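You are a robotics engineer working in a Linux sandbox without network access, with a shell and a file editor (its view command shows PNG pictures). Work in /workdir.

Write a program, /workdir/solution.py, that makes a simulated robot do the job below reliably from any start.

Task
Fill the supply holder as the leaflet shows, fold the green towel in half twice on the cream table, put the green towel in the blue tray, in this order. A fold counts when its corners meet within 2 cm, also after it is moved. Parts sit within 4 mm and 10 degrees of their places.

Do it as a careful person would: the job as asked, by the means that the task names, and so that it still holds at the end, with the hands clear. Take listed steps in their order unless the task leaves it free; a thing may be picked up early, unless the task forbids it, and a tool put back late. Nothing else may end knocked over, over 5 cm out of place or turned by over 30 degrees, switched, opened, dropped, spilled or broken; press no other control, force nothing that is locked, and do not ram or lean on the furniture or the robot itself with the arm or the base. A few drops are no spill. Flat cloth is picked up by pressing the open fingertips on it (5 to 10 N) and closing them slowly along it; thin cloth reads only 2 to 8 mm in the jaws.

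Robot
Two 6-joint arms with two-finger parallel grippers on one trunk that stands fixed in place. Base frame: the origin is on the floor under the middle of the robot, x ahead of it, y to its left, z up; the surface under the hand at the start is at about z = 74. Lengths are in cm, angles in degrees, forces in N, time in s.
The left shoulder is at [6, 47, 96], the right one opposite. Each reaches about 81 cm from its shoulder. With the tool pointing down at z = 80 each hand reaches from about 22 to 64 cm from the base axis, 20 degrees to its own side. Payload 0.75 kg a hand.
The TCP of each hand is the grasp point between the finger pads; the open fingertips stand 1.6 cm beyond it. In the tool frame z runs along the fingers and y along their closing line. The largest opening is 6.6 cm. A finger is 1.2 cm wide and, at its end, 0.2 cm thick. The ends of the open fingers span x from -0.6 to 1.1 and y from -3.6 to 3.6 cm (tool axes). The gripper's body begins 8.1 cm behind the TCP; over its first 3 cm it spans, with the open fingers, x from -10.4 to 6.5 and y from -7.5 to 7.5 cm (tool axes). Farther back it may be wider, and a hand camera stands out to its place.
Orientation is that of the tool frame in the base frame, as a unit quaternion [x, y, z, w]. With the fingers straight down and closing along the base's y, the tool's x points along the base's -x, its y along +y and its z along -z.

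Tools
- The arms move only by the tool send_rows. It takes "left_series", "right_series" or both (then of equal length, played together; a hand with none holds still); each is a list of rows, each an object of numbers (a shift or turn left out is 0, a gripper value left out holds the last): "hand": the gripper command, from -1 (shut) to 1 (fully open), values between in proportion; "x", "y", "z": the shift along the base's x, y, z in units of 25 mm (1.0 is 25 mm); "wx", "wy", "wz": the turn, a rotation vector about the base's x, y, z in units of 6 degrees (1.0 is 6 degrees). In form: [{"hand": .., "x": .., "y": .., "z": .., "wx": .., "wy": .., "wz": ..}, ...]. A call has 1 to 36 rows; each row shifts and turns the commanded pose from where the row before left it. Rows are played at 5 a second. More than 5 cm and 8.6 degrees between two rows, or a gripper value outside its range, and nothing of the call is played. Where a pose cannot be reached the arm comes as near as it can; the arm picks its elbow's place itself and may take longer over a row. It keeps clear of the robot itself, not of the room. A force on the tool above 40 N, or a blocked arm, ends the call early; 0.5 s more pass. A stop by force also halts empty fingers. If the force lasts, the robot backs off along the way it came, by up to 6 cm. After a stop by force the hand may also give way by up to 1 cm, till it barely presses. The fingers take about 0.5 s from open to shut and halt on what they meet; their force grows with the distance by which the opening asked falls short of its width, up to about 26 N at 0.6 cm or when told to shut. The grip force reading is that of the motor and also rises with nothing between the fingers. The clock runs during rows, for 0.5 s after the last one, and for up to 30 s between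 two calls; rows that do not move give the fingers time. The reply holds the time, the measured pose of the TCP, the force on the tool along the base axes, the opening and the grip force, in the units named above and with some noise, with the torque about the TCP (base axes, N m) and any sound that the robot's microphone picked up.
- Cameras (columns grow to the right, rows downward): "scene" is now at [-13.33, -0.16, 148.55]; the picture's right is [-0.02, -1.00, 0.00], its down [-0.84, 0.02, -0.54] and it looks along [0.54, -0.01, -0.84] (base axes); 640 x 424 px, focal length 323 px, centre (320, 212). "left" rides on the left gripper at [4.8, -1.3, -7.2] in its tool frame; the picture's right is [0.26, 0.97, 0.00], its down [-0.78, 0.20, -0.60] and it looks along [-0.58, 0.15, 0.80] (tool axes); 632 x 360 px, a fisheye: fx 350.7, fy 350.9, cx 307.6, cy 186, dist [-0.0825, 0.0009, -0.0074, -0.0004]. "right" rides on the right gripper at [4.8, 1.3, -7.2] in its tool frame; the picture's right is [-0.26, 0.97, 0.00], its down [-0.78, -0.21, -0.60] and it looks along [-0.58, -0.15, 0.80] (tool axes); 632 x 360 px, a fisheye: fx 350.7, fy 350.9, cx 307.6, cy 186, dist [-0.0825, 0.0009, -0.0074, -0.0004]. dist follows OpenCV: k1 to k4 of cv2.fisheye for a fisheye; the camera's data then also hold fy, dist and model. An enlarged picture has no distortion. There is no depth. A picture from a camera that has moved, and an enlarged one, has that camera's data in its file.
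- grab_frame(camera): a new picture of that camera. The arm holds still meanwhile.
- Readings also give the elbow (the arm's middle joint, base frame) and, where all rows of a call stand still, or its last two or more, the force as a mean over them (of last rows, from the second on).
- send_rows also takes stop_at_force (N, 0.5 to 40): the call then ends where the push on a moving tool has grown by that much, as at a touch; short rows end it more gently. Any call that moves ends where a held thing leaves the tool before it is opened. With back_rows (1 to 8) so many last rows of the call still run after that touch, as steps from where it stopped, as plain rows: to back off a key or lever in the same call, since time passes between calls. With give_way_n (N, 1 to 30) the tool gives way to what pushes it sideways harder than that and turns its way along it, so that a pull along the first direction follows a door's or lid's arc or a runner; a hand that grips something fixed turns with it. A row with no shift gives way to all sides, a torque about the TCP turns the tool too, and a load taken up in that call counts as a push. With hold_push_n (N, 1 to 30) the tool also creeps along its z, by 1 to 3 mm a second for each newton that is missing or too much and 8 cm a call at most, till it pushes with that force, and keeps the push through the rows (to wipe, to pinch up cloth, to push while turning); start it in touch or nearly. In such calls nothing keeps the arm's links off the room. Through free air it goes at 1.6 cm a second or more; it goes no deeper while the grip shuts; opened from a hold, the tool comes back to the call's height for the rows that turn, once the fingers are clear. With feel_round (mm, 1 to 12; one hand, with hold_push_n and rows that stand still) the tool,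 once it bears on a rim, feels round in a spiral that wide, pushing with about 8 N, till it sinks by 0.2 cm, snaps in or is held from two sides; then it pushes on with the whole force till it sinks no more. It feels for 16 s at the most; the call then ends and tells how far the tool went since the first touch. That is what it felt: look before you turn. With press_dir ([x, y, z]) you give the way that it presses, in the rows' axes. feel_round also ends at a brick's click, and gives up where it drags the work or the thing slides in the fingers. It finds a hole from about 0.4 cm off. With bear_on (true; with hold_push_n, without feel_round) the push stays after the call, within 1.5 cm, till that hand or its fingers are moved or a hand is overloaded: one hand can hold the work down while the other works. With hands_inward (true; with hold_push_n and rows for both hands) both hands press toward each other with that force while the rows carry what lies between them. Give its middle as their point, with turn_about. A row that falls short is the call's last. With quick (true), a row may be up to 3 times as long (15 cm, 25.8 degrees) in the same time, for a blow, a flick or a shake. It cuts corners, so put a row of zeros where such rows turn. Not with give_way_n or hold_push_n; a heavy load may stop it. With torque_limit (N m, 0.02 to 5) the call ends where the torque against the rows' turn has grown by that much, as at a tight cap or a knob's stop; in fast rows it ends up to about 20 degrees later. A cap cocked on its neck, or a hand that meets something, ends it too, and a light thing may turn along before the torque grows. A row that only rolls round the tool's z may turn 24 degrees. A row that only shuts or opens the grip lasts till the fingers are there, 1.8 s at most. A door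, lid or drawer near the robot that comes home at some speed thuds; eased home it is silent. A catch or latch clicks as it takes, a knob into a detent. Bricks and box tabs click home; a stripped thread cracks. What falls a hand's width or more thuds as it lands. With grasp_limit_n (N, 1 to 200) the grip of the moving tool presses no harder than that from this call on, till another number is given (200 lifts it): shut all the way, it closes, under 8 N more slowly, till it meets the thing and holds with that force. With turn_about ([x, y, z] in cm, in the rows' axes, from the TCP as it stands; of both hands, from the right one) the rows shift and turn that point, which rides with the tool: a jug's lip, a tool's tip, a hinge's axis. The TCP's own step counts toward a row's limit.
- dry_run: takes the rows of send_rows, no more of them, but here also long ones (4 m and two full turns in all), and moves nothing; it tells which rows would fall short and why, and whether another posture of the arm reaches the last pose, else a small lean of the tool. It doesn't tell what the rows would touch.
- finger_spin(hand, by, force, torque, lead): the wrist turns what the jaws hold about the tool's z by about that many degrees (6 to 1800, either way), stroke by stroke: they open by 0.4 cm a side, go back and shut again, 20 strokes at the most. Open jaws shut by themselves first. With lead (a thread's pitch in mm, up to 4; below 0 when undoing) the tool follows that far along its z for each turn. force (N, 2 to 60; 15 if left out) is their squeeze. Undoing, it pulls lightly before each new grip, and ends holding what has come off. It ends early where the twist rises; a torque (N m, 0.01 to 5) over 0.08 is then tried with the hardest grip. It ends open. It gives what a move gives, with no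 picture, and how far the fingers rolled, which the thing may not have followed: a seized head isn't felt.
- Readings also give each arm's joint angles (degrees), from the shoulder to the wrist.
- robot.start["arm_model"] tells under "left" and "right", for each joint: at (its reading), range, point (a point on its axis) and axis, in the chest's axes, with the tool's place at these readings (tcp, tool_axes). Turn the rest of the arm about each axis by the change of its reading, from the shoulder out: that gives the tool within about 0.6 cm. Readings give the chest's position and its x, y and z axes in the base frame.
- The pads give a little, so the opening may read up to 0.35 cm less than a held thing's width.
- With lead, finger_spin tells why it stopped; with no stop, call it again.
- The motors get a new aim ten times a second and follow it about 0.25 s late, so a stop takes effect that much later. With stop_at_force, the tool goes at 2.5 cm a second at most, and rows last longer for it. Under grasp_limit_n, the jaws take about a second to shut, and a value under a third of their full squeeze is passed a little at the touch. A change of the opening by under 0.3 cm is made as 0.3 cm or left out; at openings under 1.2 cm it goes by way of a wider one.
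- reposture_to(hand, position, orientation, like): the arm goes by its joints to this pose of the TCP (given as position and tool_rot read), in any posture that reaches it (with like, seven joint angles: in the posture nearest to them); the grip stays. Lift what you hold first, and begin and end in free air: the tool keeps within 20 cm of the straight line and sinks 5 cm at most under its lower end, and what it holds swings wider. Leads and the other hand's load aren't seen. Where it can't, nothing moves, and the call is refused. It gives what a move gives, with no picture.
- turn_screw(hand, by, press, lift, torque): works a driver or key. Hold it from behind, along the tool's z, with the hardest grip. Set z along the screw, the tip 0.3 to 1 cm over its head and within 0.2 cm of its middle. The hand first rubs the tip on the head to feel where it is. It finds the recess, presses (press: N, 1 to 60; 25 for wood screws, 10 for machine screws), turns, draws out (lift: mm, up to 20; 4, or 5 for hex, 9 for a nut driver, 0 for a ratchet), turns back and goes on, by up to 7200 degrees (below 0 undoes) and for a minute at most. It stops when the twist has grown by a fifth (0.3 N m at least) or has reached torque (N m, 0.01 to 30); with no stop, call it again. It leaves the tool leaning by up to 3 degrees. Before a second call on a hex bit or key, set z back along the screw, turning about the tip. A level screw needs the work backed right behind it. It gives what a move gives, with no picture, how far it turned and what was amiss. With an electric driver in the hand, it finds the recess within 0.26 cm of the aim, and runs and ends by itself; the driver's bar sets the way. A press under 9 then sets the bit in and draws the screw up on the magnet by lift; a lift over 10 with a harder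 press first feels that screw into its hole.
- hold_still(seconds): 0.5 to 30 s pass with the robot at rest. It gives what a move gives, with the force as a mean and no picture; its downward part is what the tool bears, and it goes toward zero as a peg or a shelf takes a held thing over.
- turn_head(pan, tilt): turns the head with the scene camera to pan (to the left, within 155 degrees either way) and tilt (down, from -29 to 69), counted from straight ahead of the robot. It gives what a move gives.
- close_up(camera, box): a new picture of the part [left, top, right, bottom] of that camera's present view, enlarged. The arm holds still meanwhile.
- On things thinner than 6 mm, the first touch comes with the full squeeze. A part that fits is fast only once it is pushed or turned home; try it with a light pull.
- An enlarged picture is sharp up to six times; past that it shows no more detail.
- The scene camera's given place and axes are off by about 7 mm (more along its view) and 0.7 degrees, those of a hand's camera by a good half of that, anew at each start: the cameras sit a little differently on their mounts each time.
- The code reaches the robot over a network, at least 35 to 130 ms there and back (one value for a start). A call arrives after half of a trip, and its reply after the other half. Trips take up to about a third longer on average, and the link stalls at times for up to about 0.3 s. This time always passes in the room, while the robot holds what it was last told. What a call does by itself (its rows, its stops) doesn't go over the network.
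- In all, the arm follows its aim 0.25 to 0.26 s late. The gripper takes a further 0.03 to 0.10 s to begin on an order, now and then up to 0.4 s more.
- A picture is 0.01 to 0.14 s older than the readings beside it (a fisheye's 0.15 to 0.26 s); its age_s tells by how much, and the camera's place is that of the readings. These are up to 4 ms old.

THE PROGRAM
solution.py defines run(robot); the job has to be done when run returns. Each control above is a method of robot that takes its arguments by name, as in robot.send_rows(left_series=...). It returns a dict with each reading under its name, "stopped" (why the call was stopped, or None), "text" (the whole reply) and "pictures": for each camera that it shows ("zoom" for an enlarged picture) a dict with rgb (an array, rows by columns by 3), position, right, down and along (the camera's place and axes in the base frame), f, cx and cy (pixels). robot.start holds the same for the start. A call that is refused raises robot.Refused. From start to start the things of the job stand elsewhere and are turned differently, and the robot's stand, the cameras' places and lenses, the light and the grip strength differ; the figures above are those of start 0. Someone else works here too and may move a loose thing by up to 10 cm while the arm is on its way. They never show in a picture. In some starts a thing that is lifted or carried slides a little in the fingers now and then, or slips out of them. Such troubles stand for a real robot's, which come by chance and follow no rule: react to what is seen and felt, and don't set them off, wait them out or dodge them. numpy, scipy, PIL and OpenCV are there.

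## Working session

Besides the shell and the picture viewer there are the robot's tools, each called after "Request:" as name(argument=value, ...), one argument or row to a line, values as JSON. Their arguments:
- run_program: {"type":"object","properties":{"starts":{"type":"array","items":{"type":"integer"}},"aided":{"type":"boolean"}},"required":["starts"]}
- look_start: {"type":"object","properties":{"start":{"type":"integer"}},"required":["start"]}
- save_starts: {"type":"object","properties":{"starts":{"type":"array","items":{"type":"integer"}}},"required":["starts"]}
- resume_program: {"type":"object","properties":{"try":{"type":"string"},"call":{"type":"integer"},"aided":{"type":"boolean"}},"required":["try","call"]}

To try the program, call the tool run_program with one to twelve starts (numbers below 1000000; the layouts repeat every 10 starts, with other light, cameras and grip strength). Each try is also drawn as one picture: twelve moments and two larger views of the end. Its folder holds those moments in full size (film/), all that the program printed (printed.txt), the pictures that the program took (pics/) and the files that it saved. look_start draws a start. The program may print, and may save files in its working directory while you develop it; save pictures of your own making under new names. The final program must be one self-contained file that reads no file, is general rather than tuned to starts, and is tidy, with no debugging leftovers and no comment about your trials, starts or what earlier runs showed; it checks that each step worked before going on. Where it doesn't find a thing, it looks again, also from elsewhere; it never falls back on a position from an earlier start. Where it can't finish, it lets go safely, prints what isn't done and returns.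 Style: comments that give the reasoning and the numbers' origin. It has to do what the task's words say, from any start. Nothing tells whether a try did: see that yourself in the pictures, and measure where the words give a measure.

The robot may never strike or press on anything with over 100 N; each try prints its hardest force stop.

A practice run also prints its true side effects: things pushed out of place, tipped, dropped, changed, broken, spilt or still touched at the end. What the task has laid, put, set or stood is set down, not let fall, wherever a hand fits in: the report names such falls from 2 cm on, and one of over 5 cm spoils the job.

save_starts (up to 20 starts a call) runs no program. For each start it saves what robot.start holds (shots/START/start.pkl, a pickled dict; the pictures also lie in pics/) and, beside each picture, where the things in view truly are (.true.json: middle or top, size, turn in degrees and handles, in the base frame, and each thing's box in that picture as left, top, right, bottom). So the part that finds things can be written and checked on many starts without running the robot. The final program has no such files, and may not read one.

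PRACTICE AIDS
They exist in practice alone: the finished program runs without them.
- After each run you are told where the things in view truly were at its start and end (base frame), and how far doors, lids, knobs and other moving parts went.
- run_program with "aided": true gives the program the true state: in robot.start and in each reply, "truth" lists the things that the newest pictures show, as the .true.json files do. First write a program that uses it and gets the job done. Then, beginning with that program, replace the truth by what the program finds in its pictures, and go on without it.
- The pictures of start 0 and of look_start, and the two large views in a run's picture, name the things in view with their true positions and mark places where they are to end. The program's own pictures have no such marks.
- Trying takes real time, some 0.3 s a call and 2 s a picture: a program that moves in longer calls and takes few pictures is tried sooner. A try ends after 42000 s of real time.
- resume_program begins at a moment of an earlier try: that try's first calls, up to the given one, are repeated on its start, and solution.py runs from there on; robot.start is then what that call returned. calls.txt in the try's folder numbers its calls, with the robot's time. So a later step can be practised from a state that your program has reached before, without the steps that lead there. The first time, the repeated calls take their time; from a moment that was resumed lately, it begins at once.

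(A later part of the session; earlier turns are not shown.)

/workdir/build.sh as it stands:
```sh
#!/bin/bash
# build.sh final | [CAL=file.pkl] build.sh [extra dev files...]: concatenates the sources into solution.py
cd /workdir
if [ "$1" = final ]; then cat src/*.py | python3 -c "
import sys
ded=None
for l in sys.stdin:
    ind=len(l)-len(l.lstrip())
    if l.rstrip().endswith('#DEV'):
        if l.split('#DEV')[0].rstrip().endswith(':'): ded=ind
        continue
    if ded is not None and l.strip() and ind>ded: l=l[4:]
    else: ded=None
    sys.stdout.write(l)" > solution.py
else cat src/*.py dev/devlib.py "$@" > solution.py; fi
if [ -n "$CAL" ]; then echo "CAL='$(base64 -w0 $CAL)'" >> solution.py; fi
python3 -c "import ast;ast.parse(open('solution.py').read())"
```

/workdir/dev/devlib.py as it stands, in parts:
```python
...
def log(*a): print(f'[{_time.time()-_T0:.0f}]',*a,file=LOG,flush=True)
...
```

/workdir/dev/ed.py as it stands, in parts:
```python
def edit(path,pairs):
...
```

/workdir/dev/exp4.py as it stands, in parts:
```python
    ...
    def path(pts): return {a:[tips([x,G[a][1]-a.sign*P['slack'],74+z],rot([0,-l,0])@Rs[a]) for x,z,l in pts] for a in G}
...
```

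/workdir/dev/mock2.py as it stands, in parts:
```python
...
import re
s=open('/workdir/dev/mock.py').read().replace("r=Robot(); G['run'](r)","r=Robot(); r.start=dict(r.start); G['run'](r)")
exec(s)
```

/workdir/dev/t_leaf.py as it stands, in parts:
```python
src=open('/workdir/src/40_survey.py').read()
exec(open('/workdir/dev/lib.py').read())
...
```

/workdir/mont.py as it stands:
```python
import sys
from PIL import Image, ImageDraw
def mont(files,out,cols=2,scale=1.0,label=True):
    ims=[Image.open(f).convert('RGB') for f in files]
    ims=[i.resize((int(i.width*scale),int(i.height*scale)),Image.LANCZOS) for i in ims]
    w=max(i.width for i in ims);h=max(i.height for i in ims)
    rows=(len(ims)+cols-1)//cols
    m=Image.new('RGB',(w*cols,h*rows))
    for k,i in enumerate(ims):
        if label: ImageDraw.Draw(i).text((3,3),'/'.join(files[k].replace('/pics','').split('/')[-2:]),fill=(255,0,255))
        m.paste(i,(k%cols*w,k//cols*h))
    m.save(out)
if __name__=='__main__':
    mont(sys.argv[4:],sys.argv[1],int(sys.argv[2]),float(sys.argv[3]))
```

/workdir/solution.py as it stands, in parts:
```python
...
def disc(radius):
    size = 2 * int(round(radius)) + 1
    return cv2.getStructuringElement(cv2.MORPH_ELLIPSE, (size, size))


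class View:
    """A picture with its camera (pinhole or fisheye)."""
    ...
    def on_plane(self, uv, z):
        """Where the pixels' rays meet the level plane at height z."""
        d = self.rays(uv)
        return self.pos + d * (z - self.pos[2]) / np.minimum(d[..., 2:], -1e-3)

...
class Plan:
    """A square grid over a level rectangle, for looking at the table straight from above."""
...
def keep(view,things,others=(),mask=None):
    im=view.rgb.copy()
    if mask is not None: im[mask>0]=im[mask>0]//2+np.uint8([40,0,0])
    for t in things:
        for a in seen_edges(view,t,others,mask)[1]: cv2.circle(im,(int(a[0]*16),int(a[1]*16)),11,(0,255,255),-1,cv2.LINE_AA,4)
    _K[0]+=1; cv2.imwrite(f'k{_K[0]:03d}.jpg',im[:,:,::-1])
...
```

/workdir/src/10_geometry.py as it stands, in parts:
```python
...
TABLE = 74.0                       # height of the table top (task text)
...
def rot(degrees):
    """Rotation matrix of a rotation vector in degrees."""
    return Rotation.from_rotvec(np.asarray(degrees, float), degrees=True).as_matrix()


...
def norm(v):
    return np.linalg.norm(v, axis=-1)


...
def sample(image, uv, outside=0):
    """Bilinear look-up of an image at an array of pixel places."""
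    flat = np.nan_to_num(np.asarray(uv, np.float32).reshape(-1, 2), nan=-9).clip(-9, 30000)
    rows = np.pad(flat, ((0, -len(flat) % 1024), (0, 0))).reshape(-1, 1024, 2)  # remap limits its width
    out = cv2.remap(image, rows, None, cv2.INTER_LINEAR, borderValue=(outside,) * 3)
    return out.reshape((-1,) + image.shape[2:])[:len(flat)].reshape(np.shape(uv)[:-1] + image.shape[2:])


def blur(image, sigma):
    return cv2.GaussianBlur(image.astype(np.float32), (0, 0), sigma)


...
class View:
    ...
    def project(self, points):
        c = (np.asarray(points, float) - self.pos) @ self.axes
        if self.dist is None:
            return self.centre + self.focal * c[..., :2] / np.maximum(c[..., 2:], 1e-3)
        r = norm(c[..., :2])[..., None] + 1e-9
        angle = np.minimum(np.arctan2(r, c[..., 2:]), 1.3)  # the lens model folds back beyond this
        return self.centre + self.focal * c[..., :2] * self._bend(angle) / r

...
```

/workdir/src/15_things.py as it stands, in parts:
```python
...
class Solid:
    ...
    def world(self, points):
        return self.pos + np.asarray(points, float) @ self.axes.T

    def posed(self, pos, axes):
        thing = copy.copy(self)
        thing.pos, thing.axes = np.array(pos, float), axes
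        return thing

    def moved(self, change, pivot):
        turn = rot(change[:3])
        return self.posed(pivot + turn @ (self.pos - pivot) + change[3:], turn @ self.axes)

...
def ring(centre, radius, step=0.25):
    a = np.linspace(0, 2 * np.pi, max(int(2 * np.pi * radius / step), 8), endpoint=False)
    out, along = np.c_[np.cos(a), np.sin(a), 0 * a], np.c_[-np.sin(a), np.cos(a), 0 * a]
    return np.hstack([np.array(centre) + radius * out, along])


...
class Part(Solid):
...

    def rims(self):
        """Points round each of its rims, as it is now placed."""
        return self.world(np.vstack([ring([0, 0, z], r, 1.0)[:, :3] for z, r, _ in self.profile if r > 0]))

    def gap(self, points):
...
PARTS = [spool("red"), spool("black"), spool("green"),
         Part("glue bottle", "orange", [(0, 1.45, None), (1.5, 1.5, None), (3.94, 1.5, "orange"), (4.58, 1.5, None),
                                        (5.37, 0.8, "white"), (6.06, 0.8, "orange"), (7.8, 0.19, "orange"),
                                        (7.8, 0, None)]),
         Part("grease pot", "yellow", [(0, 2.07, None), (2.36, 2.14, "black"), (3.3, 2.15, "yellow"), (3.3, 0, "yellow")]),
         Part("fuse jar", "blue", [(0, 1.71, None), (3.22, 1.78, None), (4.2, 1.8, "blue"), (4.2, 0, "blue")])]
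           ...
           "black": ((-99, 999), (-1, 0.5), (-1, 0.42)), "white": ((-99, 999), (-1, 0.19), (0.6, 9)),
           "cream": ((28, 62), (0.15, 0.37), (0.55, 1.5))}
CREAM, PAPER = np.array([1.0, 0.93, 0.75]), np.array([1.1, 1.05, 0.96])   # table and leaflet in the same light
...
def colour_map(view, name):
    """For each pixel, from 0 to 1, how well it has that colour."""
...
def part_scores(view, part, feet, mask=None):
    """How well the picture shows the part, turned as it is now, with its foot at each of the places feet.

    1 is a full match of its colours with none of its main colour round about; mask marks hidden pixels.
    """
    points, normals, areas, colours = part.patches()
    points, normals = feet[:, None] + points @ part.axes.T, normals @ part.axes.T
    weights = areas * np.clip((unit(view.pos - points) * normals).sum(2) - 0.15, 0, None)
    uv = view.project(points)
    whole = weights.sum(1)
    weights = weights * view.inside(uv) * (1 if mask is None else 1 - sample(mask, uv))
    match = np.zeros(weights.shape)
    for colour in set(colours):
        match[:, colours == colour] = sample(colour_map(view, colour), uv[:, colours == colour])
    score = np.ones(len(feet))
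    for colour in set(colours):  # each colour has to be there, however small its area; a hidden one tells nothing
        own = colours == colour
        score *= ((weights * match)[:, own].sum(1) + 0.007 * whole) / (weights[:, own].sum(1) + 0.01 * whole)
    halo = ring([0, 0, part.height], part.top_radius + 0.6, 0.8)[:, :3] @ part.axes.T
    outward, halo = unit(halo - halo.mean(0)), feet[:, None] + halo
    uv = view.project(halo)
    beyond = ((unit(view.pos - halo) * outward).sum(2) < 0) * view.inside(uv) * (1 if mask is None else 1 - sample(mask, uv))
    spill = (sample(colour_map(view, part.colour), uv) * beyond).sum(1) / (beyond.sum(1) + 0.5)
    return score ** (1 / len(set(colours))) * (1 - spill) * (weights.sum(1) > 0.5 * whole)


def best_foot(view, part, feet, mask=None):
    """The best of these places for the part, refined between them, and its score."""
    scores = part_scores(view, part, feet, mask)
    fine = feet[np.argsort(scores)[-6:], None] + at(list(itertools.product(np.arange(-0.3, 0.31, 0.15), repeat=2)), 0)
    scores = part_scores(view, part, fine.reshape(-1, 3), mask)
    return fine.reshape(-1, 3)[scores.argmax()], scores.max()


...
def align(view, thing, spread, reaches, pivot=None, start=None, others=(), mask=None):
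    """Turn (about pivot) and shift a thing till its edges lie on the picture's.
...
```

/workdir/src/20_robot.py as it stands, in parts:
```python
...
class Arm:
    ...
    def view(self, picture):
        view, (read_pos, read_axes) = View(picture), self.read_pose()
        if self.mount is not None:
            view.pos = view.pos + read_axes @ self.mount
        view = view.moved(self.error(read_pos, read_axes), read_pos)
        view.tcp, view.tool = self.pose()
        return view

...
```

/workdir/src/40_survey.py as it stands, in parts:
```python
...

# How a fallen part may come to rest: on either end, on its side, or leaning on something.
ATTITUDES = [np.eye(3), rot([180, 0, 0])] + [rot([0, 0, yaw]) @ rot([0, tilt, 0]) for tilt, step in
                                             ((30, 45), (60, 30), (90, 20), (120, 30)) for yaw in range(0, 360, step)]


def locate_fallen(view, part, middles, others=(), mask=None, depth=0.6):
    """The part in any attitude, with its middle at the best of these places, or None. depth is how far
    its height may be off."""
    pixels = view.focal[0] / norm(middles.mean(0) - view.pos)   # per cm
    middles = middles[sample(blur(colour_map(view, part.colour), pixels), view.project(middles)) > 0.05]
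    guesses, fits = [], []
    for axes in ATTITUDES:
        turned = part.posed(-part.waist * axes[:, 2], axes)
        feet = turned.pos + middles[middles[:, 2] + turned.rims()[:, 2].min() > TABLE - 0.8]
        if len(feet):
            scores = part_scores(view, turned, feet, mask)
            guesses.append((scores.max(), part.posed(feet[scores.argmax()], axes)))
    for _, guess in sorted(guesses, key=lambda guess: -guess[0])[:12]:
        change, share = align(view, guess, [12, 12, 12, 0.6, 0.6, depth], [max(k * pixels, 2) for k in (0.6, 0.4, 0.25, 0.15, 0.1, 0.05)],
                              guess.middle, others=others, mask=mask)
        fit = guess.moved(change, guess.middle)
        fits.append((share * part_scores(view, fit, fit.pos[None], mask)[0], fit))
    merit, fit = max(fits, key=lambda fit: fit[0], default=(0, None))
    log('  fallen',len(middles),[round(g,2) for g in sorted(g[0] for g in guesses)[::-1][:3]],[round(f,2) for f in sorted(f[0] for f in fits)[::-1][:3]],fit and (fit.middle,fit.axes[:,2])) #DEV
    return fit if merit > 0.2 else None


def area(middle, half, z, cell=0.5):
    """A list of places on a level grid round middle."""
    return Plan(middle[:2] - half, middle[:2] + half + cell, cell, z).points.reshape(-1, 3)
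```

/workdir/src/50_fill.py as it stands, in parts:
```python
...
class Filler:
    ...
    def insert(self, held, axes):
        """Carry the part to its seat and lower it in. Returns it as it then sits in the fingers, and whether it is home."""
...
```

```bash
cd /workdir && python3 mont.py /tmp/m1.jpg 3 1.0 runs/091_start423/pics/147_zoom.png runs/091_start421/pics/104_zoom.png runs/091_start423/pics/135_left.png runs/091_start421/pics/091_left.png runs/091_start421/pics/094_left.png runs/091_start423/pics/132_left.png 2>&1 | tail -3; ls runs/091_start423/pics | grep png | tr '\n' ' '
```

```text
    fp = builtins.open(filename, "rb")
FileNotFoundError: [Errno 2] No such file or directory: 'runs/091_start423/pics/132_left.png'
000_left.png 000_right.png 000_scene.png 005_scene.png 006_zoom.png 007_zoom.png 008_zoom.png 009_zoom.png 010_zoom.png 011_zoom.png 012_zoom.png 013_zoom.png 017_left.png 020_left.png 022_left.png 023_zoom.png 027_left.png 031_left.png 039_left.png 049_zoom.png 050_zoom.png 054_left.png 061_left.png 065_left.png 078_left.png 084_left.png 096_zoom.png 097_zoom.png 100_left.png 104_left.png 107_left.png 113_zoom.png 114_zoom.png 118_left.png 121_left.png 125_left.png 130_zoom.png 131_zoom.png 135_left.png 138_left.png 141_left.png 147_zoom.png 148_zoom.png 
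```

View /tmp/m1.jpg

```text
The path /tmp/m1.jpg does not exist. Please provide a valid path.
```

```bash
cd /workdir && python3 mont.py /tmp/m1.jpg 3 1.0 runs/091_start423/pics/147_zoom.png runs/091_start421/pics/104_zoom.png runs/091_start423/pics/135_left.png runs/091_start421/pics/091_left.png runs/091_start421/pics/094_left.png runs/091_start423/pics/031_left.png 2>&1 | tail -3; cat runs/091_start423/pics/147_zoom.true.json 2>/dev/null | head -c 1500; ls runs/091_start423
```

```text
calls.txt
film
film.png
k001.jpg
k002.jpg
k003.jpg
k004.jpg
k005.jpg
k006.jpg
k007.jpg
k008.jpg
log.txt
pics
printed.txt
solution.py
```

View /tmp/m1.jpg

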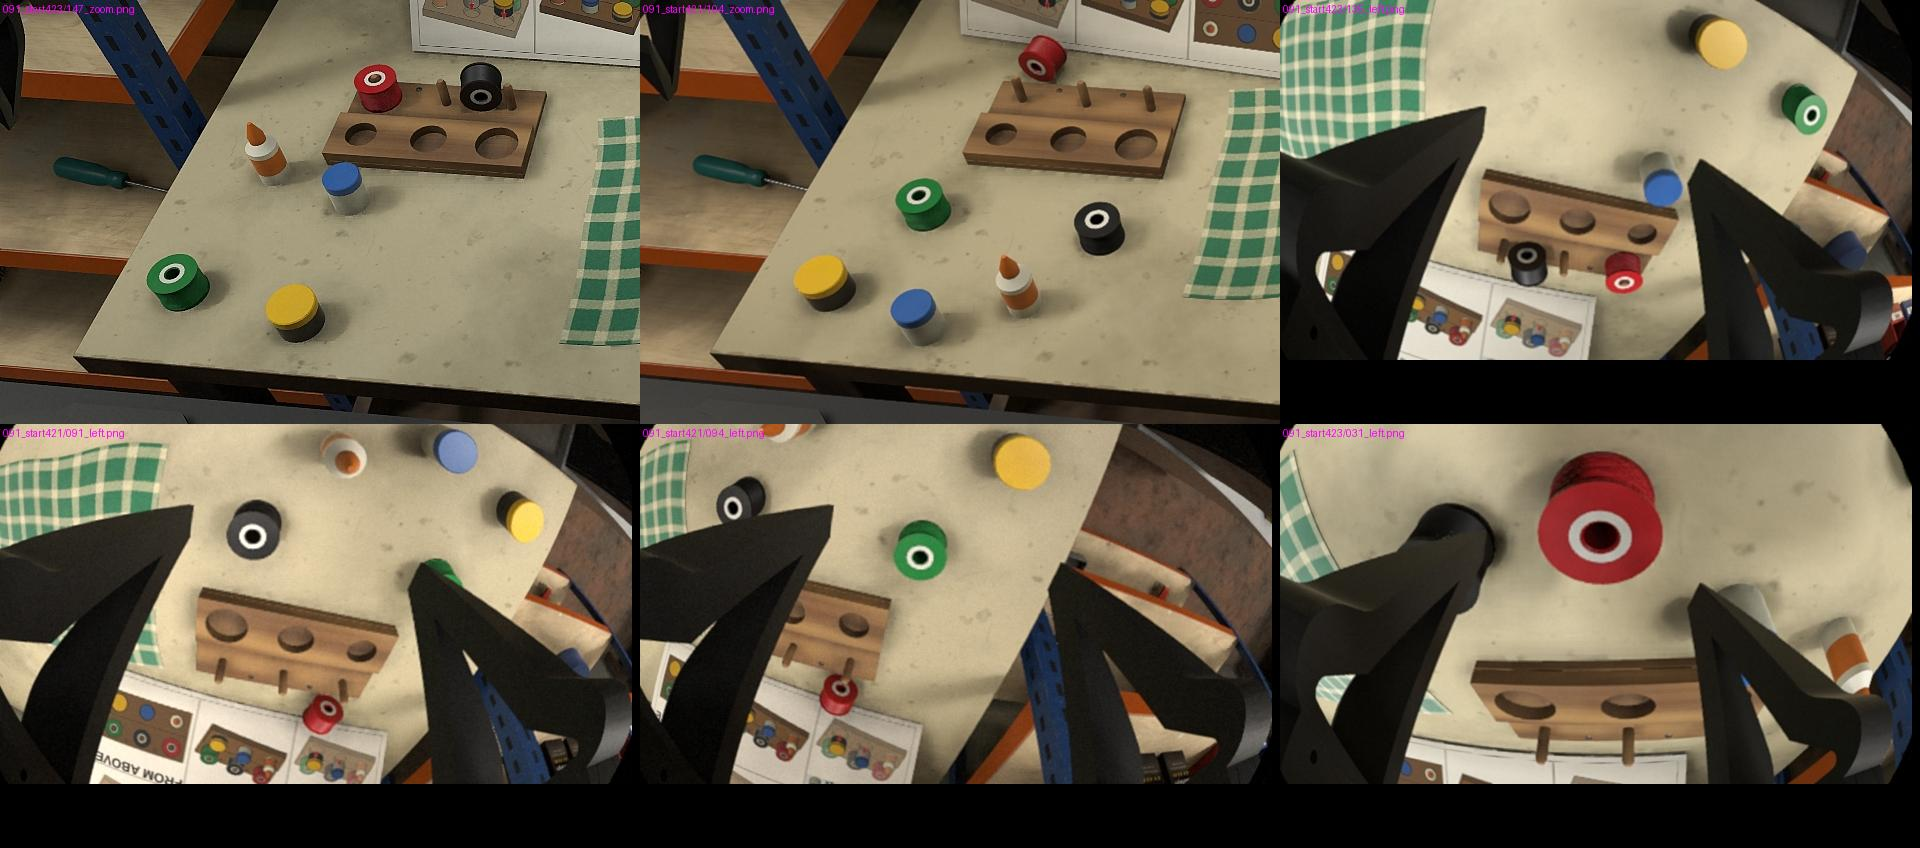

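```bash
cd /workdir && cat > /tmp/e1.py <<'EOF'
import sys; sys.path.insert(0,'/workdir/dev')
from ed import edit
edit('src/15_things.py',[
("    whole = weights.sum(1)\n","    whole = weights.sum(1) + 1e-6\n"),
('''    def rims(self):
        """Points round each of its rims, as it is now placed."""
        return self.world(np.vstack([ring([0, 0, z], r, 1.0)[:, :3] for z, r, _ in self.profile if r > 0]))
''','''    def rims(self, colour=None):
        """Points round its rims, or those of the bands of one colour, as it is now placed."""
        rims = {rim for a, b, own in self.bands if colour in (None, own) for rim in (a, b)}
        return self.world(np.vstack([ring([0, 0, z], r, 0.8)[:, :3] for z, r in sorted(rims) if r > 0]))
'''),
('''def best_foot(view''','''def outline_scores(view, part, feet, mask=None):
    """As part_scores, for a part in any attitude: its main colour also has to end all round its outline."""
    uv, ways = view.project(feet[:, None] + part.rims(part.colour) - part.pos), ring([0, 0, 0], 1, 0.3)[:, :2]
    pixels = view.focal[0] / norm(feet - view.pos)[:, None, None]   # per cm
    around = np.take_along_axis(uv, (uv @ ways.T).argmax(1)[..., None], axis=1) + 0.4 * pixels * ways
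    around = np.hstack([around] + [around + t * (np.roll(around, 1, axis=1) - around) for t in (0.33, 0.67)])
    weights = norm(around - np.tile(around.mean(1, keepdims=True), (1, 1, 1))) * 0 + 1
    if mask is not None:
        weights = weights * (1 - sample(mask, around))
    spill = (sample(colour_map(view, part.colour), around) * weights).sum(1) / (weights.sum(1) + 1)
    return part_scores(view, part, feet, mask) * (1 - spill) ** 2


def best_foot(view'''),
])
edit('src/40_survey.py',[
(('# How a fallen part may come to rest','def area(middle'),'''# How a fallen part may come to rest: on either end, on its side, or leaning on something.
ATTITUDES = [np.eye(3), rot([180, 0, 0])] + [rot([0, 0, yaw]) @ rot([0, tilt, 0]) for tilt, step in
                                             ((30, 45), (60, 30), (90, 15), (120, 30)) for yaw in range(0, 360, step)]


def locate_fallen(view, part, middles, others=(), mask=None, depth=0.6):
    """The part in any attitude, with its middle at the best of these places, or None. depth is how far
    its height may be off."""
    pixels = view.focal[0] / norm(middles.mean(0) - view.pos)   # per cm
    middles = middles[sample(blur(colour_map(view, part.colour), pixels), view.project(middles)) > 0.05]
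    guesses, fits = [], []
    for axes in ATTITUDES:
        turned = part.posed(-part.waist * axes[:, 2], axes)
        possible = middles[:, 2] + turned.rims()[:, 2].min() > TABLE - 0.8
        if part.is_spool:   # its ends are alike, so the one in view counts as its top
            possible &= (view.pos - middles) @ axes[:, 2] > 0
        if possible.any():
            feet = turned.pos + middles[possible]
            feet = feet[np.argsort(outline_scores(view, turned, feet, mask))[-2:], None] + 0.35 * NEIGHBOURS
            scores = outline_scores(view, turned, feet.reshape(-1, 3), mask)
            guesses.append((scores.max(), part.posed(feet.reshape(-1, 3)[scores.argmax()], axes)))
    reaches = [max(k * pixels, 2) for k in (0.4, 0.25, 0.15, 0.1, 0.05, 0.05)]
    for _, guess in sorted(guesses, key=lambda guess: -guess[0])[:15]:
        change, share = align(view, guess, [10, 10, 10, 0.5, 0.5, depth], reaches, guess.middle, others=others, mask=mask)
        fit = guess.moved(change, guess.middle)
        leaning = abs(np.sin(2 * np.arccos(np.clip(fit.axes[2, 2], -1, 1))))   # less likely than lying or standing
        fits.append((share * outline_scores(view, fit, fit.pos[None], mask)[0] * (1 - 0.25 * leaning), fit))
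    merit, fit = max(fits, key=lambda fit: fit[0], default=(0, None))
    log('  fallen',len(middles),[round(g,2) for g in sorted(g[0] for g in guesses)[::-1][:3]],[(round(f[0],2),f[1].axes[:,2].round(1).tolist()) for f in sorted(fits,key=lambda f:-f[0])[:3]],fit and fit.middle) #DEV
    return fit if merit > 0.15 else None


'''),
('# How a fallen part','NEIGHBOURS = np.array(list(itertools.product((-1, 0, 1), repeat=3)))\n# How a fallen part'),
])
EOF
cat dev/ed.py; python3 /tmp/e1.py; grep -n "def area" -B4 src/40_survey.py | head -20
```

```text
def edit(path,pairs):
    s=open(path).read()
    for a,b in pairs:
        if isinstance(a,tuple):
            i=s.index(a[0]); j=s.index(a[1],i) if a[1] else len(s); s=s[:i]+b+s[j:]
        else:
            assert s.count(a)==1,(path,s.count(a),a); s=s.replace(a,b)
    open(path,'w').write(s)
237-    log('  fallen',len(middles),[round(g,2) for g in sorted(g[0] for g in guesses)[::-1][:3]],[(round(f[0],2),f[1].axes[:,2].round(1).tolist()) for f in sorted(fits,key=lambda f:-f[0])[:3]],fit and fit.middle) #DEV
238-    return fit if merit > 0.15 else None
239-
240-
241:def area(middle, half, z, cell=0.5):
```

```bash
cd /workdir && cat > /tmp/e2.py <<'EOF'
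import sys; sys.path.insert(0,'/workdir/dev')
from ed import edit
edit('src/15_things.py',[
(('    weights = norm(around - np.tile','    return part_scores(view, part, feet, mask) * (1 - spill)'),
'''    shown = np.ones(around.shape[:2]) if mask is None else 1 - sample(mask, around)
    spill = (sample(colour_map(view, part.colour), around) * shown).sum(1) / (shown.sum(1) + 1)
''')])
EOF
python3 /tmp/e2.py; ./build.sh >/dev/null; cat > dev/t_fall.py <<'EOF'
import json,sys,os,time,numpy as np,cv2
from PIL import Image
os.makedirs('/tmp/mock',exist_ok=True); src=open('/workdir/solution.py').read(); os.chdir('/tmp/mock'); os.system('rm -f k*.jpg')
G={'__name__':'sol'}; exec(compile(src,'solution.py','exec'),G); globals().update({k:v for k,v in G.items() if not k.startswith('__')}); G['log']=print
def load(p):
    d=json.load(open(f'/workdir/runs/{p}.json')); d['rgb']=np.array(Image.open(f'/workdir/runs/{p}.png').convert('RGB')); return View(d)
if __name__=='__main__':
  for p,k in (('091_start423/pics/147_zoom',1),('091_start421/pics/104_zoom',0),('091_start423/pics/135_left',1),('091_start421/pics/091_left',0),('091_start421/pics/094_left',0),('091_start423/pics/147_zoom',3),('091_start423/pics/147_zoom',4),('091_start423/pics/147_zoom',5),('091_start423/pics/147_zoom',2),('091_start423/pics/031_left',0),('091_start421/pics/104_zoom',1),('091_start421/pics/104_zoom',5)):
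    v=load(p); t=time.time(); pl=Plan([23,20],[66,60],1.0,TABLE+2.3).points.reshape(-1,3)
    mask=((v.rgb.max(2)<70)&('left' in p)).astype(np.uint8); mask=cv2.morphologyEx(mask,cv2.MORPH_OPEN,disc(22)); mask=cv2.dilate(mask,disc(12))
    if '031' in p:
        c=v.on_plane(np.array([320,100.]),TABLE+2); pl=c+np.array(list(itertools.product(np.arange(-2.1,2.2,.7),repeat=3)))
    f=locate_fallen(v,PARTS[k],pl,mask=mask if 'left' in p else None,depth=0.2 if 'zoom' in p else .6); print(p,k,time.time()-t); keep(v,[f] if f else [])
EOF
python3 dev/t_fall.py; python3 mont.py /tmp/m1.jpg 3 1.0 /tmp/mock/k0*.jpg
```

```text
  fallen 337 [np.float64(0.68), np.float64(0.61), np.float64(0.61)] [(np.float64(0.32), [0.9, -0.0, 0.4]), (np.float64(0.29), [-0.0, -0.8, -0.6]), (np.float64(0.2), [0.5, -0.0, 0.8])] [22.17 25.96 75.91]
091_start423/pics/147_zoom 1 1.0425143241882324
  fallen 54 [np.float64(0.67), np.float64(0.66), np.float64(0.63)] [(np.float64(0.4), [-1.0, 0.2, 0.0]), (np.float64(0.24), [-0.7, 0.5, -0.5]), (np.float64(0.2), [0.5, -0.7, 0.6])] [62.79 41.41 76.26]
091_start421/pics/104_zoom 0 0.7144589424133301
  fallen 633 [np.float64(0.63), np.float64(0.62), np.float64(0.61)] [(np.float64(0.21), [-0.1, -1.0, -0.0]), (np.float64(0.2), [0.6, 0.0, 0.8]), (np.float64(0.19), [-1.0, -0.0, 0.0])] [58.72 30.65 76.75]
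091_start423/pics/135_left 1 1.5947425365447998
  fallen 74 [np.float64(0.65), np.float64(0.62), np.float64(0.6)] [(np.float64(0.27), [0.2, -1.0, -0.1]), (np.float64(0.23), [0.1, -1.0, -0.1]), (np.float64(0.21), [0.5, 0.1, 0.9])] [63.97 42.31 75.86]
091_start421/pics/091_left 0 0.841480016708374
  fallen 50 [np.float64(0.58), np.float64(0.57), np.float64(0.57)] [(np.float64(0.25), [0.5, -0.1, 0.8]), (np.float64(0.19), [-0.1, -1.0, -0.0]), (np.float64(0.16), [0.4, -0.3, 0.8])] [65.45 43.28 76.77]
091_start421/pics/094_left 0 0.7704024314880371
  fallen 170 [np.float64(0.96), np.float64(0.69), np.float64(0.68)] [(np.float64(0.77), [-0.0, 0.0, 1.0]), (np.float64(0.22), [0.5, 0.9, -0.0]), (np.float64(0.17), [0.4, 0.8, 0.5])] [48.74 49.67 76.62]
091_start423/pics/147_zoom 3 1.1945154666900635
  fallen 41 [np.float64(0.95), np.float64(0.83), np.float64(0.71)] [(np.float64(0.65), [-0.0, -0.0, 1.0]), (np.float64(0.39), [-0.5, -0.4, 0.8]), (np.float64(0.18), [0.0, 0.3, 0.9])] [31.19 40.43 76.27]
091_start423/pics/147_zoom 4 0.9358439445495605
  fallen 75 [np.float64(1.0), np.float64(1.0), np.float64(0.99)] [(np.float64(0.72), [-0.0, -0.0, 1.0]), (np.float64(0.51), [-0.8, -0.6, 0.0]), (np.float64(0.51), [-0.7, -0.7, 0.1])] [45.28 40.36 76.58]
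091_start423/pics/147_zoom 5 0.7762818336486816
  fallen 58 [np.float64(0.98), np.float64(0.62), np.float64(0.6)] [(np.float64(0.75), [-0.0, 0.0, 1.0]), (np.float64(0.28), [-0.3, 0.0, 1.0]), (np.float64(0.22), [0.0, -0.4, 0.9])] [33.67 52.36 75.85]
091_start423/pics/147_zoom 2 0.7116241455078125
  fallen 343 [np.float64(0.98), np.float64(0.75), np.float64(0.75)] [(np.float64(0.73), [0.0, 0.0, 1.0]), (np.float64(0.2), [-0.4, -0.9, 0.0]), (np.float64(0.1), [-0.3, 0.5, 0.8])] [38.32 35.44 75.43]
091_start423/pics/031_left 0 1.0800178050994873
  fallen 245 [np.float64(0.97), np.float64(0.7), np.float64(0.7)] [(np.float64(0.6), [0.0, 0.0, 1.0]), (np.float64(0.19), [0.0, 0.5, 0.9]), (np.float64(0.18), [-0.0, -0.4, 0.9])] [40.03 29.03 76.24]
091_start421/pics/104_zoom 1 0.9714531898498535
  fallen 51 [np.float64(1.0), np.float64(1.0), np.float64(1.0)] [(np.float64(0.69), [-0.0, 0.0, 1.0]), (np.float64(0.52), [-0.4, -0.4, 0.8]), (np.float64(0.43), [-0.7, -0.7, 0.2])] [28.96 42.62 76.23]
091_start421/pics/104_zoom 5 0.7426497936248779
```

View /tmp/m1.jpg

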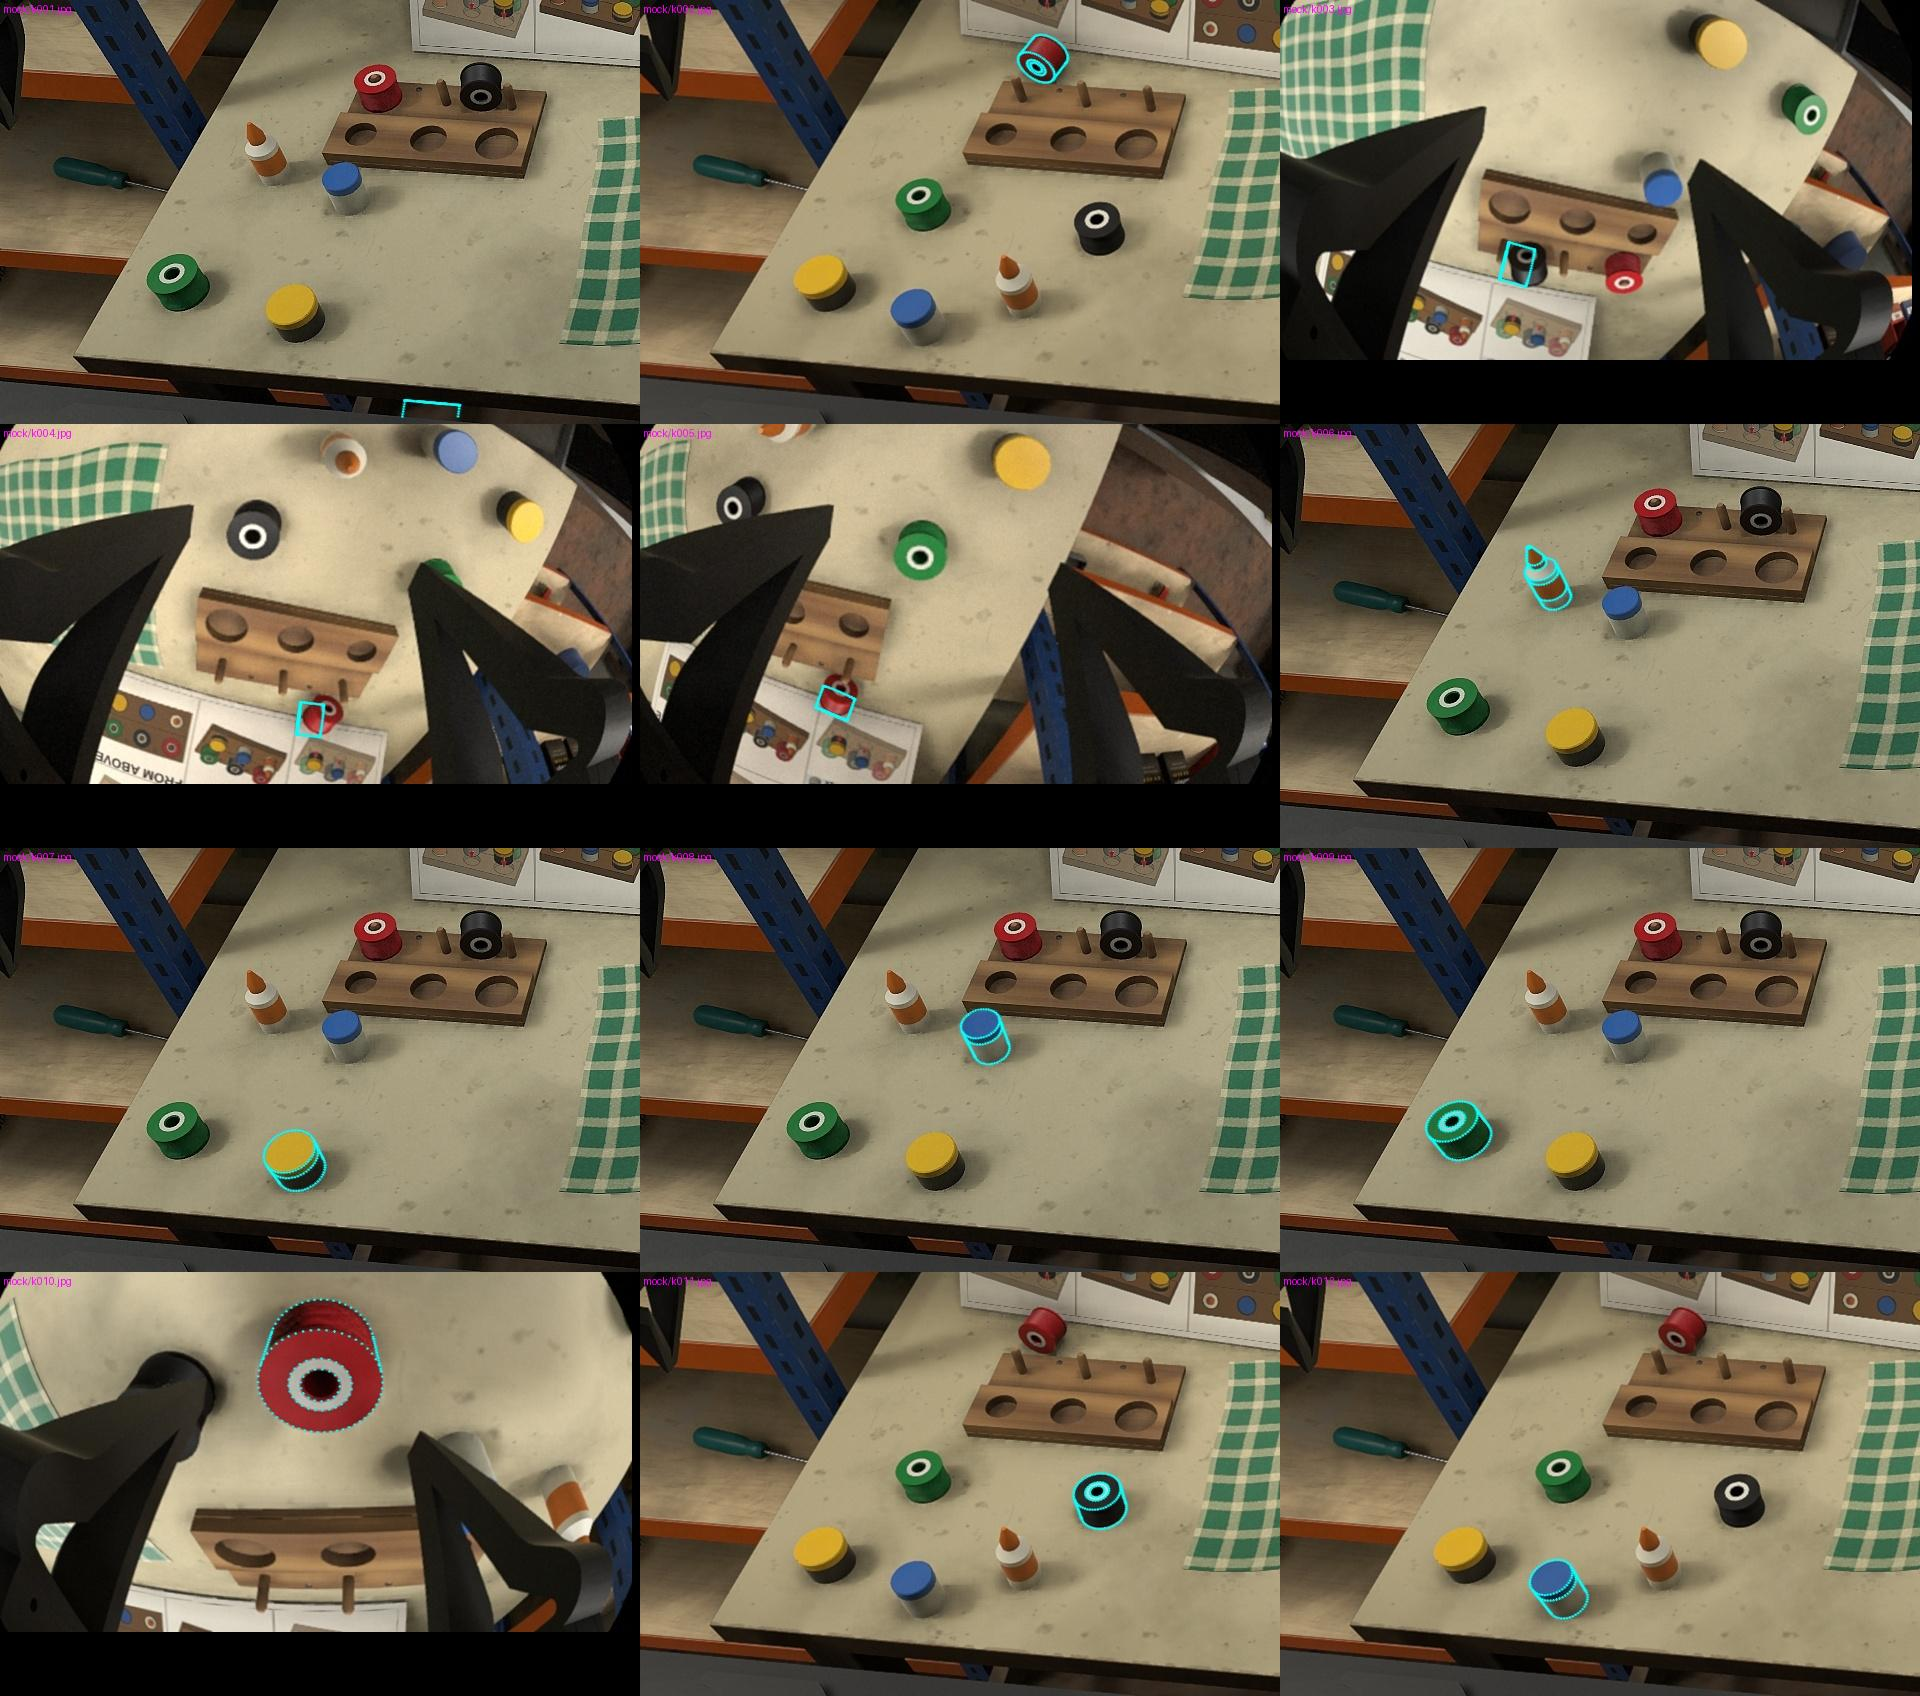

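```bash
cd /workdir && cat > /tmp/t5.py <<'EOF'
import sys; sys.path.insert(0,'/workdir/dev')
from t_fall import *
ims=[]
for p,c in (('091_start423/pics/147_zoom',(481,97)),('091_start421/pics/104_zoom',(400,67)),('091_start423/pics/135_left',(246,255)),('091_start421/pics/091_left',(328,284)),('091_start421/pics/094_left',(200,265))):
    v=load(p); colour_map(v,'white'); h=v.maps['hsv']; u,w=c
    print(p); print(h[w,u-14:u+15:2].T.round(2))
    row=[v.rgb[w-35:w+35,u-35:u+35]]+[np.dstack([colour_map(v,n)[w-35:w+35,u-35:u+35]*255]*3).astype(np.uint8) for n in ('white','black','red')]
    ims.append(np.vstack(row))
cv2.imwrite('/tmp/m2.png',cv2.resize(np.hstack(ims),None,fx=3,fy=3,interpolation=cv2.INTER_NEAREST)[:,:,::-1])
EOF
python3 /tmp/t5.py
```

```text
091_start423/pics/147_zoom
[[ 30.83  25.59  38.29  32.6   27.54 -31.16 293.92 242.8  294.99   0.83  34.29  33.66  31.76  20.39  25.49]
 [  0.52   0.32   0.17   0.15   0.45   0.45   0.12   0.4    0.33   0.49   0.22   0.16   0.17   0.56   0.55]
 [  0.1    0.15   0.55   0.5    0.05   0.     0.01   0.01   0.02   0.02   0.24   0.58   0.43   0.1    0.11]]
091_start421/pics/104_zoom
[[ 5.72 15.11 24.57 10.16  1.75  0.82  4.75 14.76 21.96  9.82  4.47  2.74  2.82  3.21  4.86]
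 [ 0.75  0.34  0.21  0.55  0.95  0.99  0.87  0.37  0.19  0.44  0.8   0.81  0.82  0.8   0.79]
 [ 0.47  0.6   0.6   0.3   0.16  0.16  0.2   0.41  0.71  0.58  0.5   0.54  0.55  0.52  0.44]]
091_start423/pics/135_left
[[25.91 27.92 32.96 35.9  37.41 34.58 40.31 37.75  5.5  20.79 36.   36.17 36.16 29.61 24.02]
 [ 0.46  0.46  0.28  0.18  0.19  0.34  0.55  0.33  0.55  0.43  0.21  0.18  0.21  0.45  0.5 ]
 [ 0.13  0.12  0.25  0.52  0.4   0.09  0.02  0.02  0.    0.04  0.27  0.51  0.42  0.15  0.13]]
091_start421/pics/091_left
[[ 1.74  1.77  2.75  7.74 18.54 16.64  4.63  0.59  5.02 15.54 18.74  7.97  4.04  7.17 20.48]
 [ 0.82  0.83  0.82  0.55  0.28  0.38  0.85  0.98  0.77  0.34  0.28  0.57  0.79  0.77  0.45]
 [ 0.54  0.55  0.53  0.57  0.65  0.43  0.22  0.18  0.23  0.49  0.67  0.54  0.51  0.48  0.63]]
091_start421/pics/094_left
[[ 2.46  1.99  3.31 10.69 22.06 17.16  5.77  0.7   0.93  9.08 25.35 21.23  5.84  3.1   3.06]
 [ 0.82  0.82  0.81  0.49  0.24  0.33  0.72  0.88  0.95  0.68  0.24  0.24  0.63  0.84  0.83]
 [ 0.55  0.56  0.53  0.61  0.71  0.48  0.25  0.19  0.15  0.19  0.47  0.62  0.47  0.46  0.47]]
```

View /tmp/m2.png

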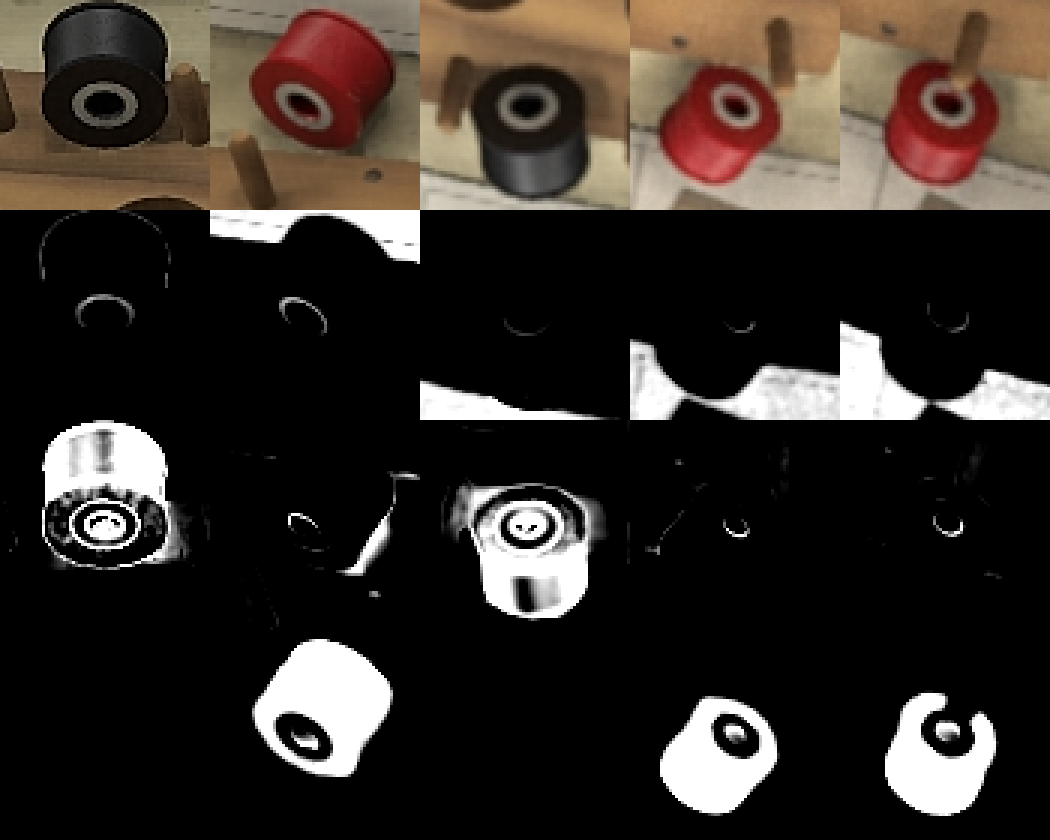

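```bash
cd /workdir && cat > /tmp/e3.py <<'EOF'
import sys; sys.path.insert(0,'/workdir/dev')
from ed import edit
edit('src/15_things.py',[
('''           "cream": ((28, 62), (0.15, 0.37), (0.55, 1.5))}''','''           "cream": ((28, 62), (0.15, 0.37), (0.55, 1.5)),
           "shaded white": ((-99, 999), (-1, 0.38), (0.36, 9)), "shaded black": ((-99, 999), (-1, 2), (-1, 0.2))}''')])
edit('src/40_survey.py',[
('''    pixels = view.focal[0] / norm(middles.mean(0) - view.pos)   # per cm
    middles = middles[sample(blur''','''    view = copy.copy(view)   # a fallen part's ends are in shade
    view.maps = {name: np.maximum(colour_map(view, name), colour_map(view, f"shaded {name}")) for name in ("white", "black")}
    pixels = view.focal[0] / norm(middles.mean(0) - view.pos)   # per cm
    middles = middles[sample(blur''')])
edit('dev/t_fall.py',[("Plan([23,20]","Plan([26,20]")])
EOF
python3 /tmp/e3.py; ./build.sh >/dev/null; python3 dev/t_fall.py | sed 's/np.float64//g'; python3 mont.py /tmp/m1.jpg 3 0.9 /tmp/mock/k00[1-5].jpg /tmp/mock/k011.jpg
```

```text
  fallen 327 [(0.61), (0.61), (0.6)] [((0.3), [-0.0, -0.8, -0.6]), ((0.29), [0.7, -0.0, 0.7]), ((0.15), [-0.8, -0.3, -0.6])] [30.65 59.72 76.35]
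091_start423/pics/147_zoom 1 1.0679311752319336
  fallen 54 [(0.92), (0.82), (0.67)] [((0.69), [-1.0, 0.2, 0.0]), ((0.68), [-1.0, 0.2, -0.0]), ((0.31), [-0.9, 0.4, -0.0])] [62.79 41.43 76.25]
091_start421/pics/104_zoom 0 0.8353452682495117
  fallen 625 [(0.7), (0.68), (0.68)] [((0.17), [-0.5, -0.9, -0.0]), ((0.12), [-0.0, -1.0, -0.0]), ((0.12), [-1.0, -0.3, 0.0])] [29.91 39.47 76.63]
091_start423/pics/135_left 1 1.7091374397277832
  fallen 73 [(0.92), (0.84), (0.71)] [((0.59), [-1.0, 0.2, 0.0]), ((0.58), [-1.0, 0.1, 0.0]), ((0.34), [-1.0, -0.1, 0.0])] [61.73 43.21 76.33]
091_start421/pics/091_left 0 0.8839752674102783
  fallen 49 [(0.89), (0.88), (0.7)] [((0.78), [-1.0, 0.1, -0.0]), ((0.76), [-1.0, 0.1, -0.0]), ((0.68), [-1.0, 0.1, 0.0])] [64.08 43.45 76.32]
091_start421/pics/094_left 0 0.8593401908874512
  fallen 121 [(0.98), (0.74), (0.73)] [((0.78), [-0.0, 0.0, 1.0]), ((0.2), [-0.8, -0.6, -0.1]), ((0.18), [0.9, 0.0, 0.4])] [48.74 49.67 76.62]
091_start423/pics/147_zoom 3 1.222978115081787
  fallen 41 [(0.95), (0.83), (0.71)] [((0.63), [-0.0, -0.0, 1.0]), ((0.31), [-0.4, -0.4, 0.8]), ((0.23), [-0.4, -0.0, 0.9])] [31.18 40.43 76.28]
091_start423/pics/147_zoom 4 1.0449492931365967
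  fallen 66 [(1.0), (1.0), (0.99)] [((0.72), [-0.0, -0.0, 1.0]), ((0.53), [-0.8, -0.6, 0.0]), ((0.51), [-0.5, -0.3, 0.8])] [45.28 40.36 76.59]
091_start423/pics/147_zoom 5 0.8869669437408447
  fallen 58 [(0.97), (0.68), (0.68)] [((0.7), [-0.0, 0.0, 1.0]), ((0.25), [-0.3, 0.0, 0.9]), ((0.24), [0.1, -0.4, 0.9])] [33.43 52.08 76.23]
091_start423/pics/147_zoom 2 0.8229713439941406
  fallen 343 [(0.98), (0.78), (0.78)] [((0.73), [0.0, 0.0, 1.0]), ((0.2), [-0.4, -0.9, 0.0]), ((0.11), [-0.9, -0.5, -0.0])] [38.32 35.44 75.43]
091_start423/pics/031_left 0 1.1227214336395264
  fallen 213 [(0.98), (0.72), (0.72)] [((0.59), [0.0, 0.0, 1.0]), ((0.22), [-0.0, -0.4, 0.9]), ((0.21), [0.0, 0.5, 0.9])] [40.04 29.03 76.25]
091_start421/pics/104_zoom 1 0.9250733852386475
  fallen 49 [(1.0), (1.0), (1.0)] [((0.68), [-0.0, 0.0, 1.0]), ((0.51), [-0.4, -0.4, 0.8]), ((0.39), [-0.7, -0.7, 0.1])] [28.96 42.63 76.22]
091_start421/pics/104_zoom 5 0.8932332992553711
```

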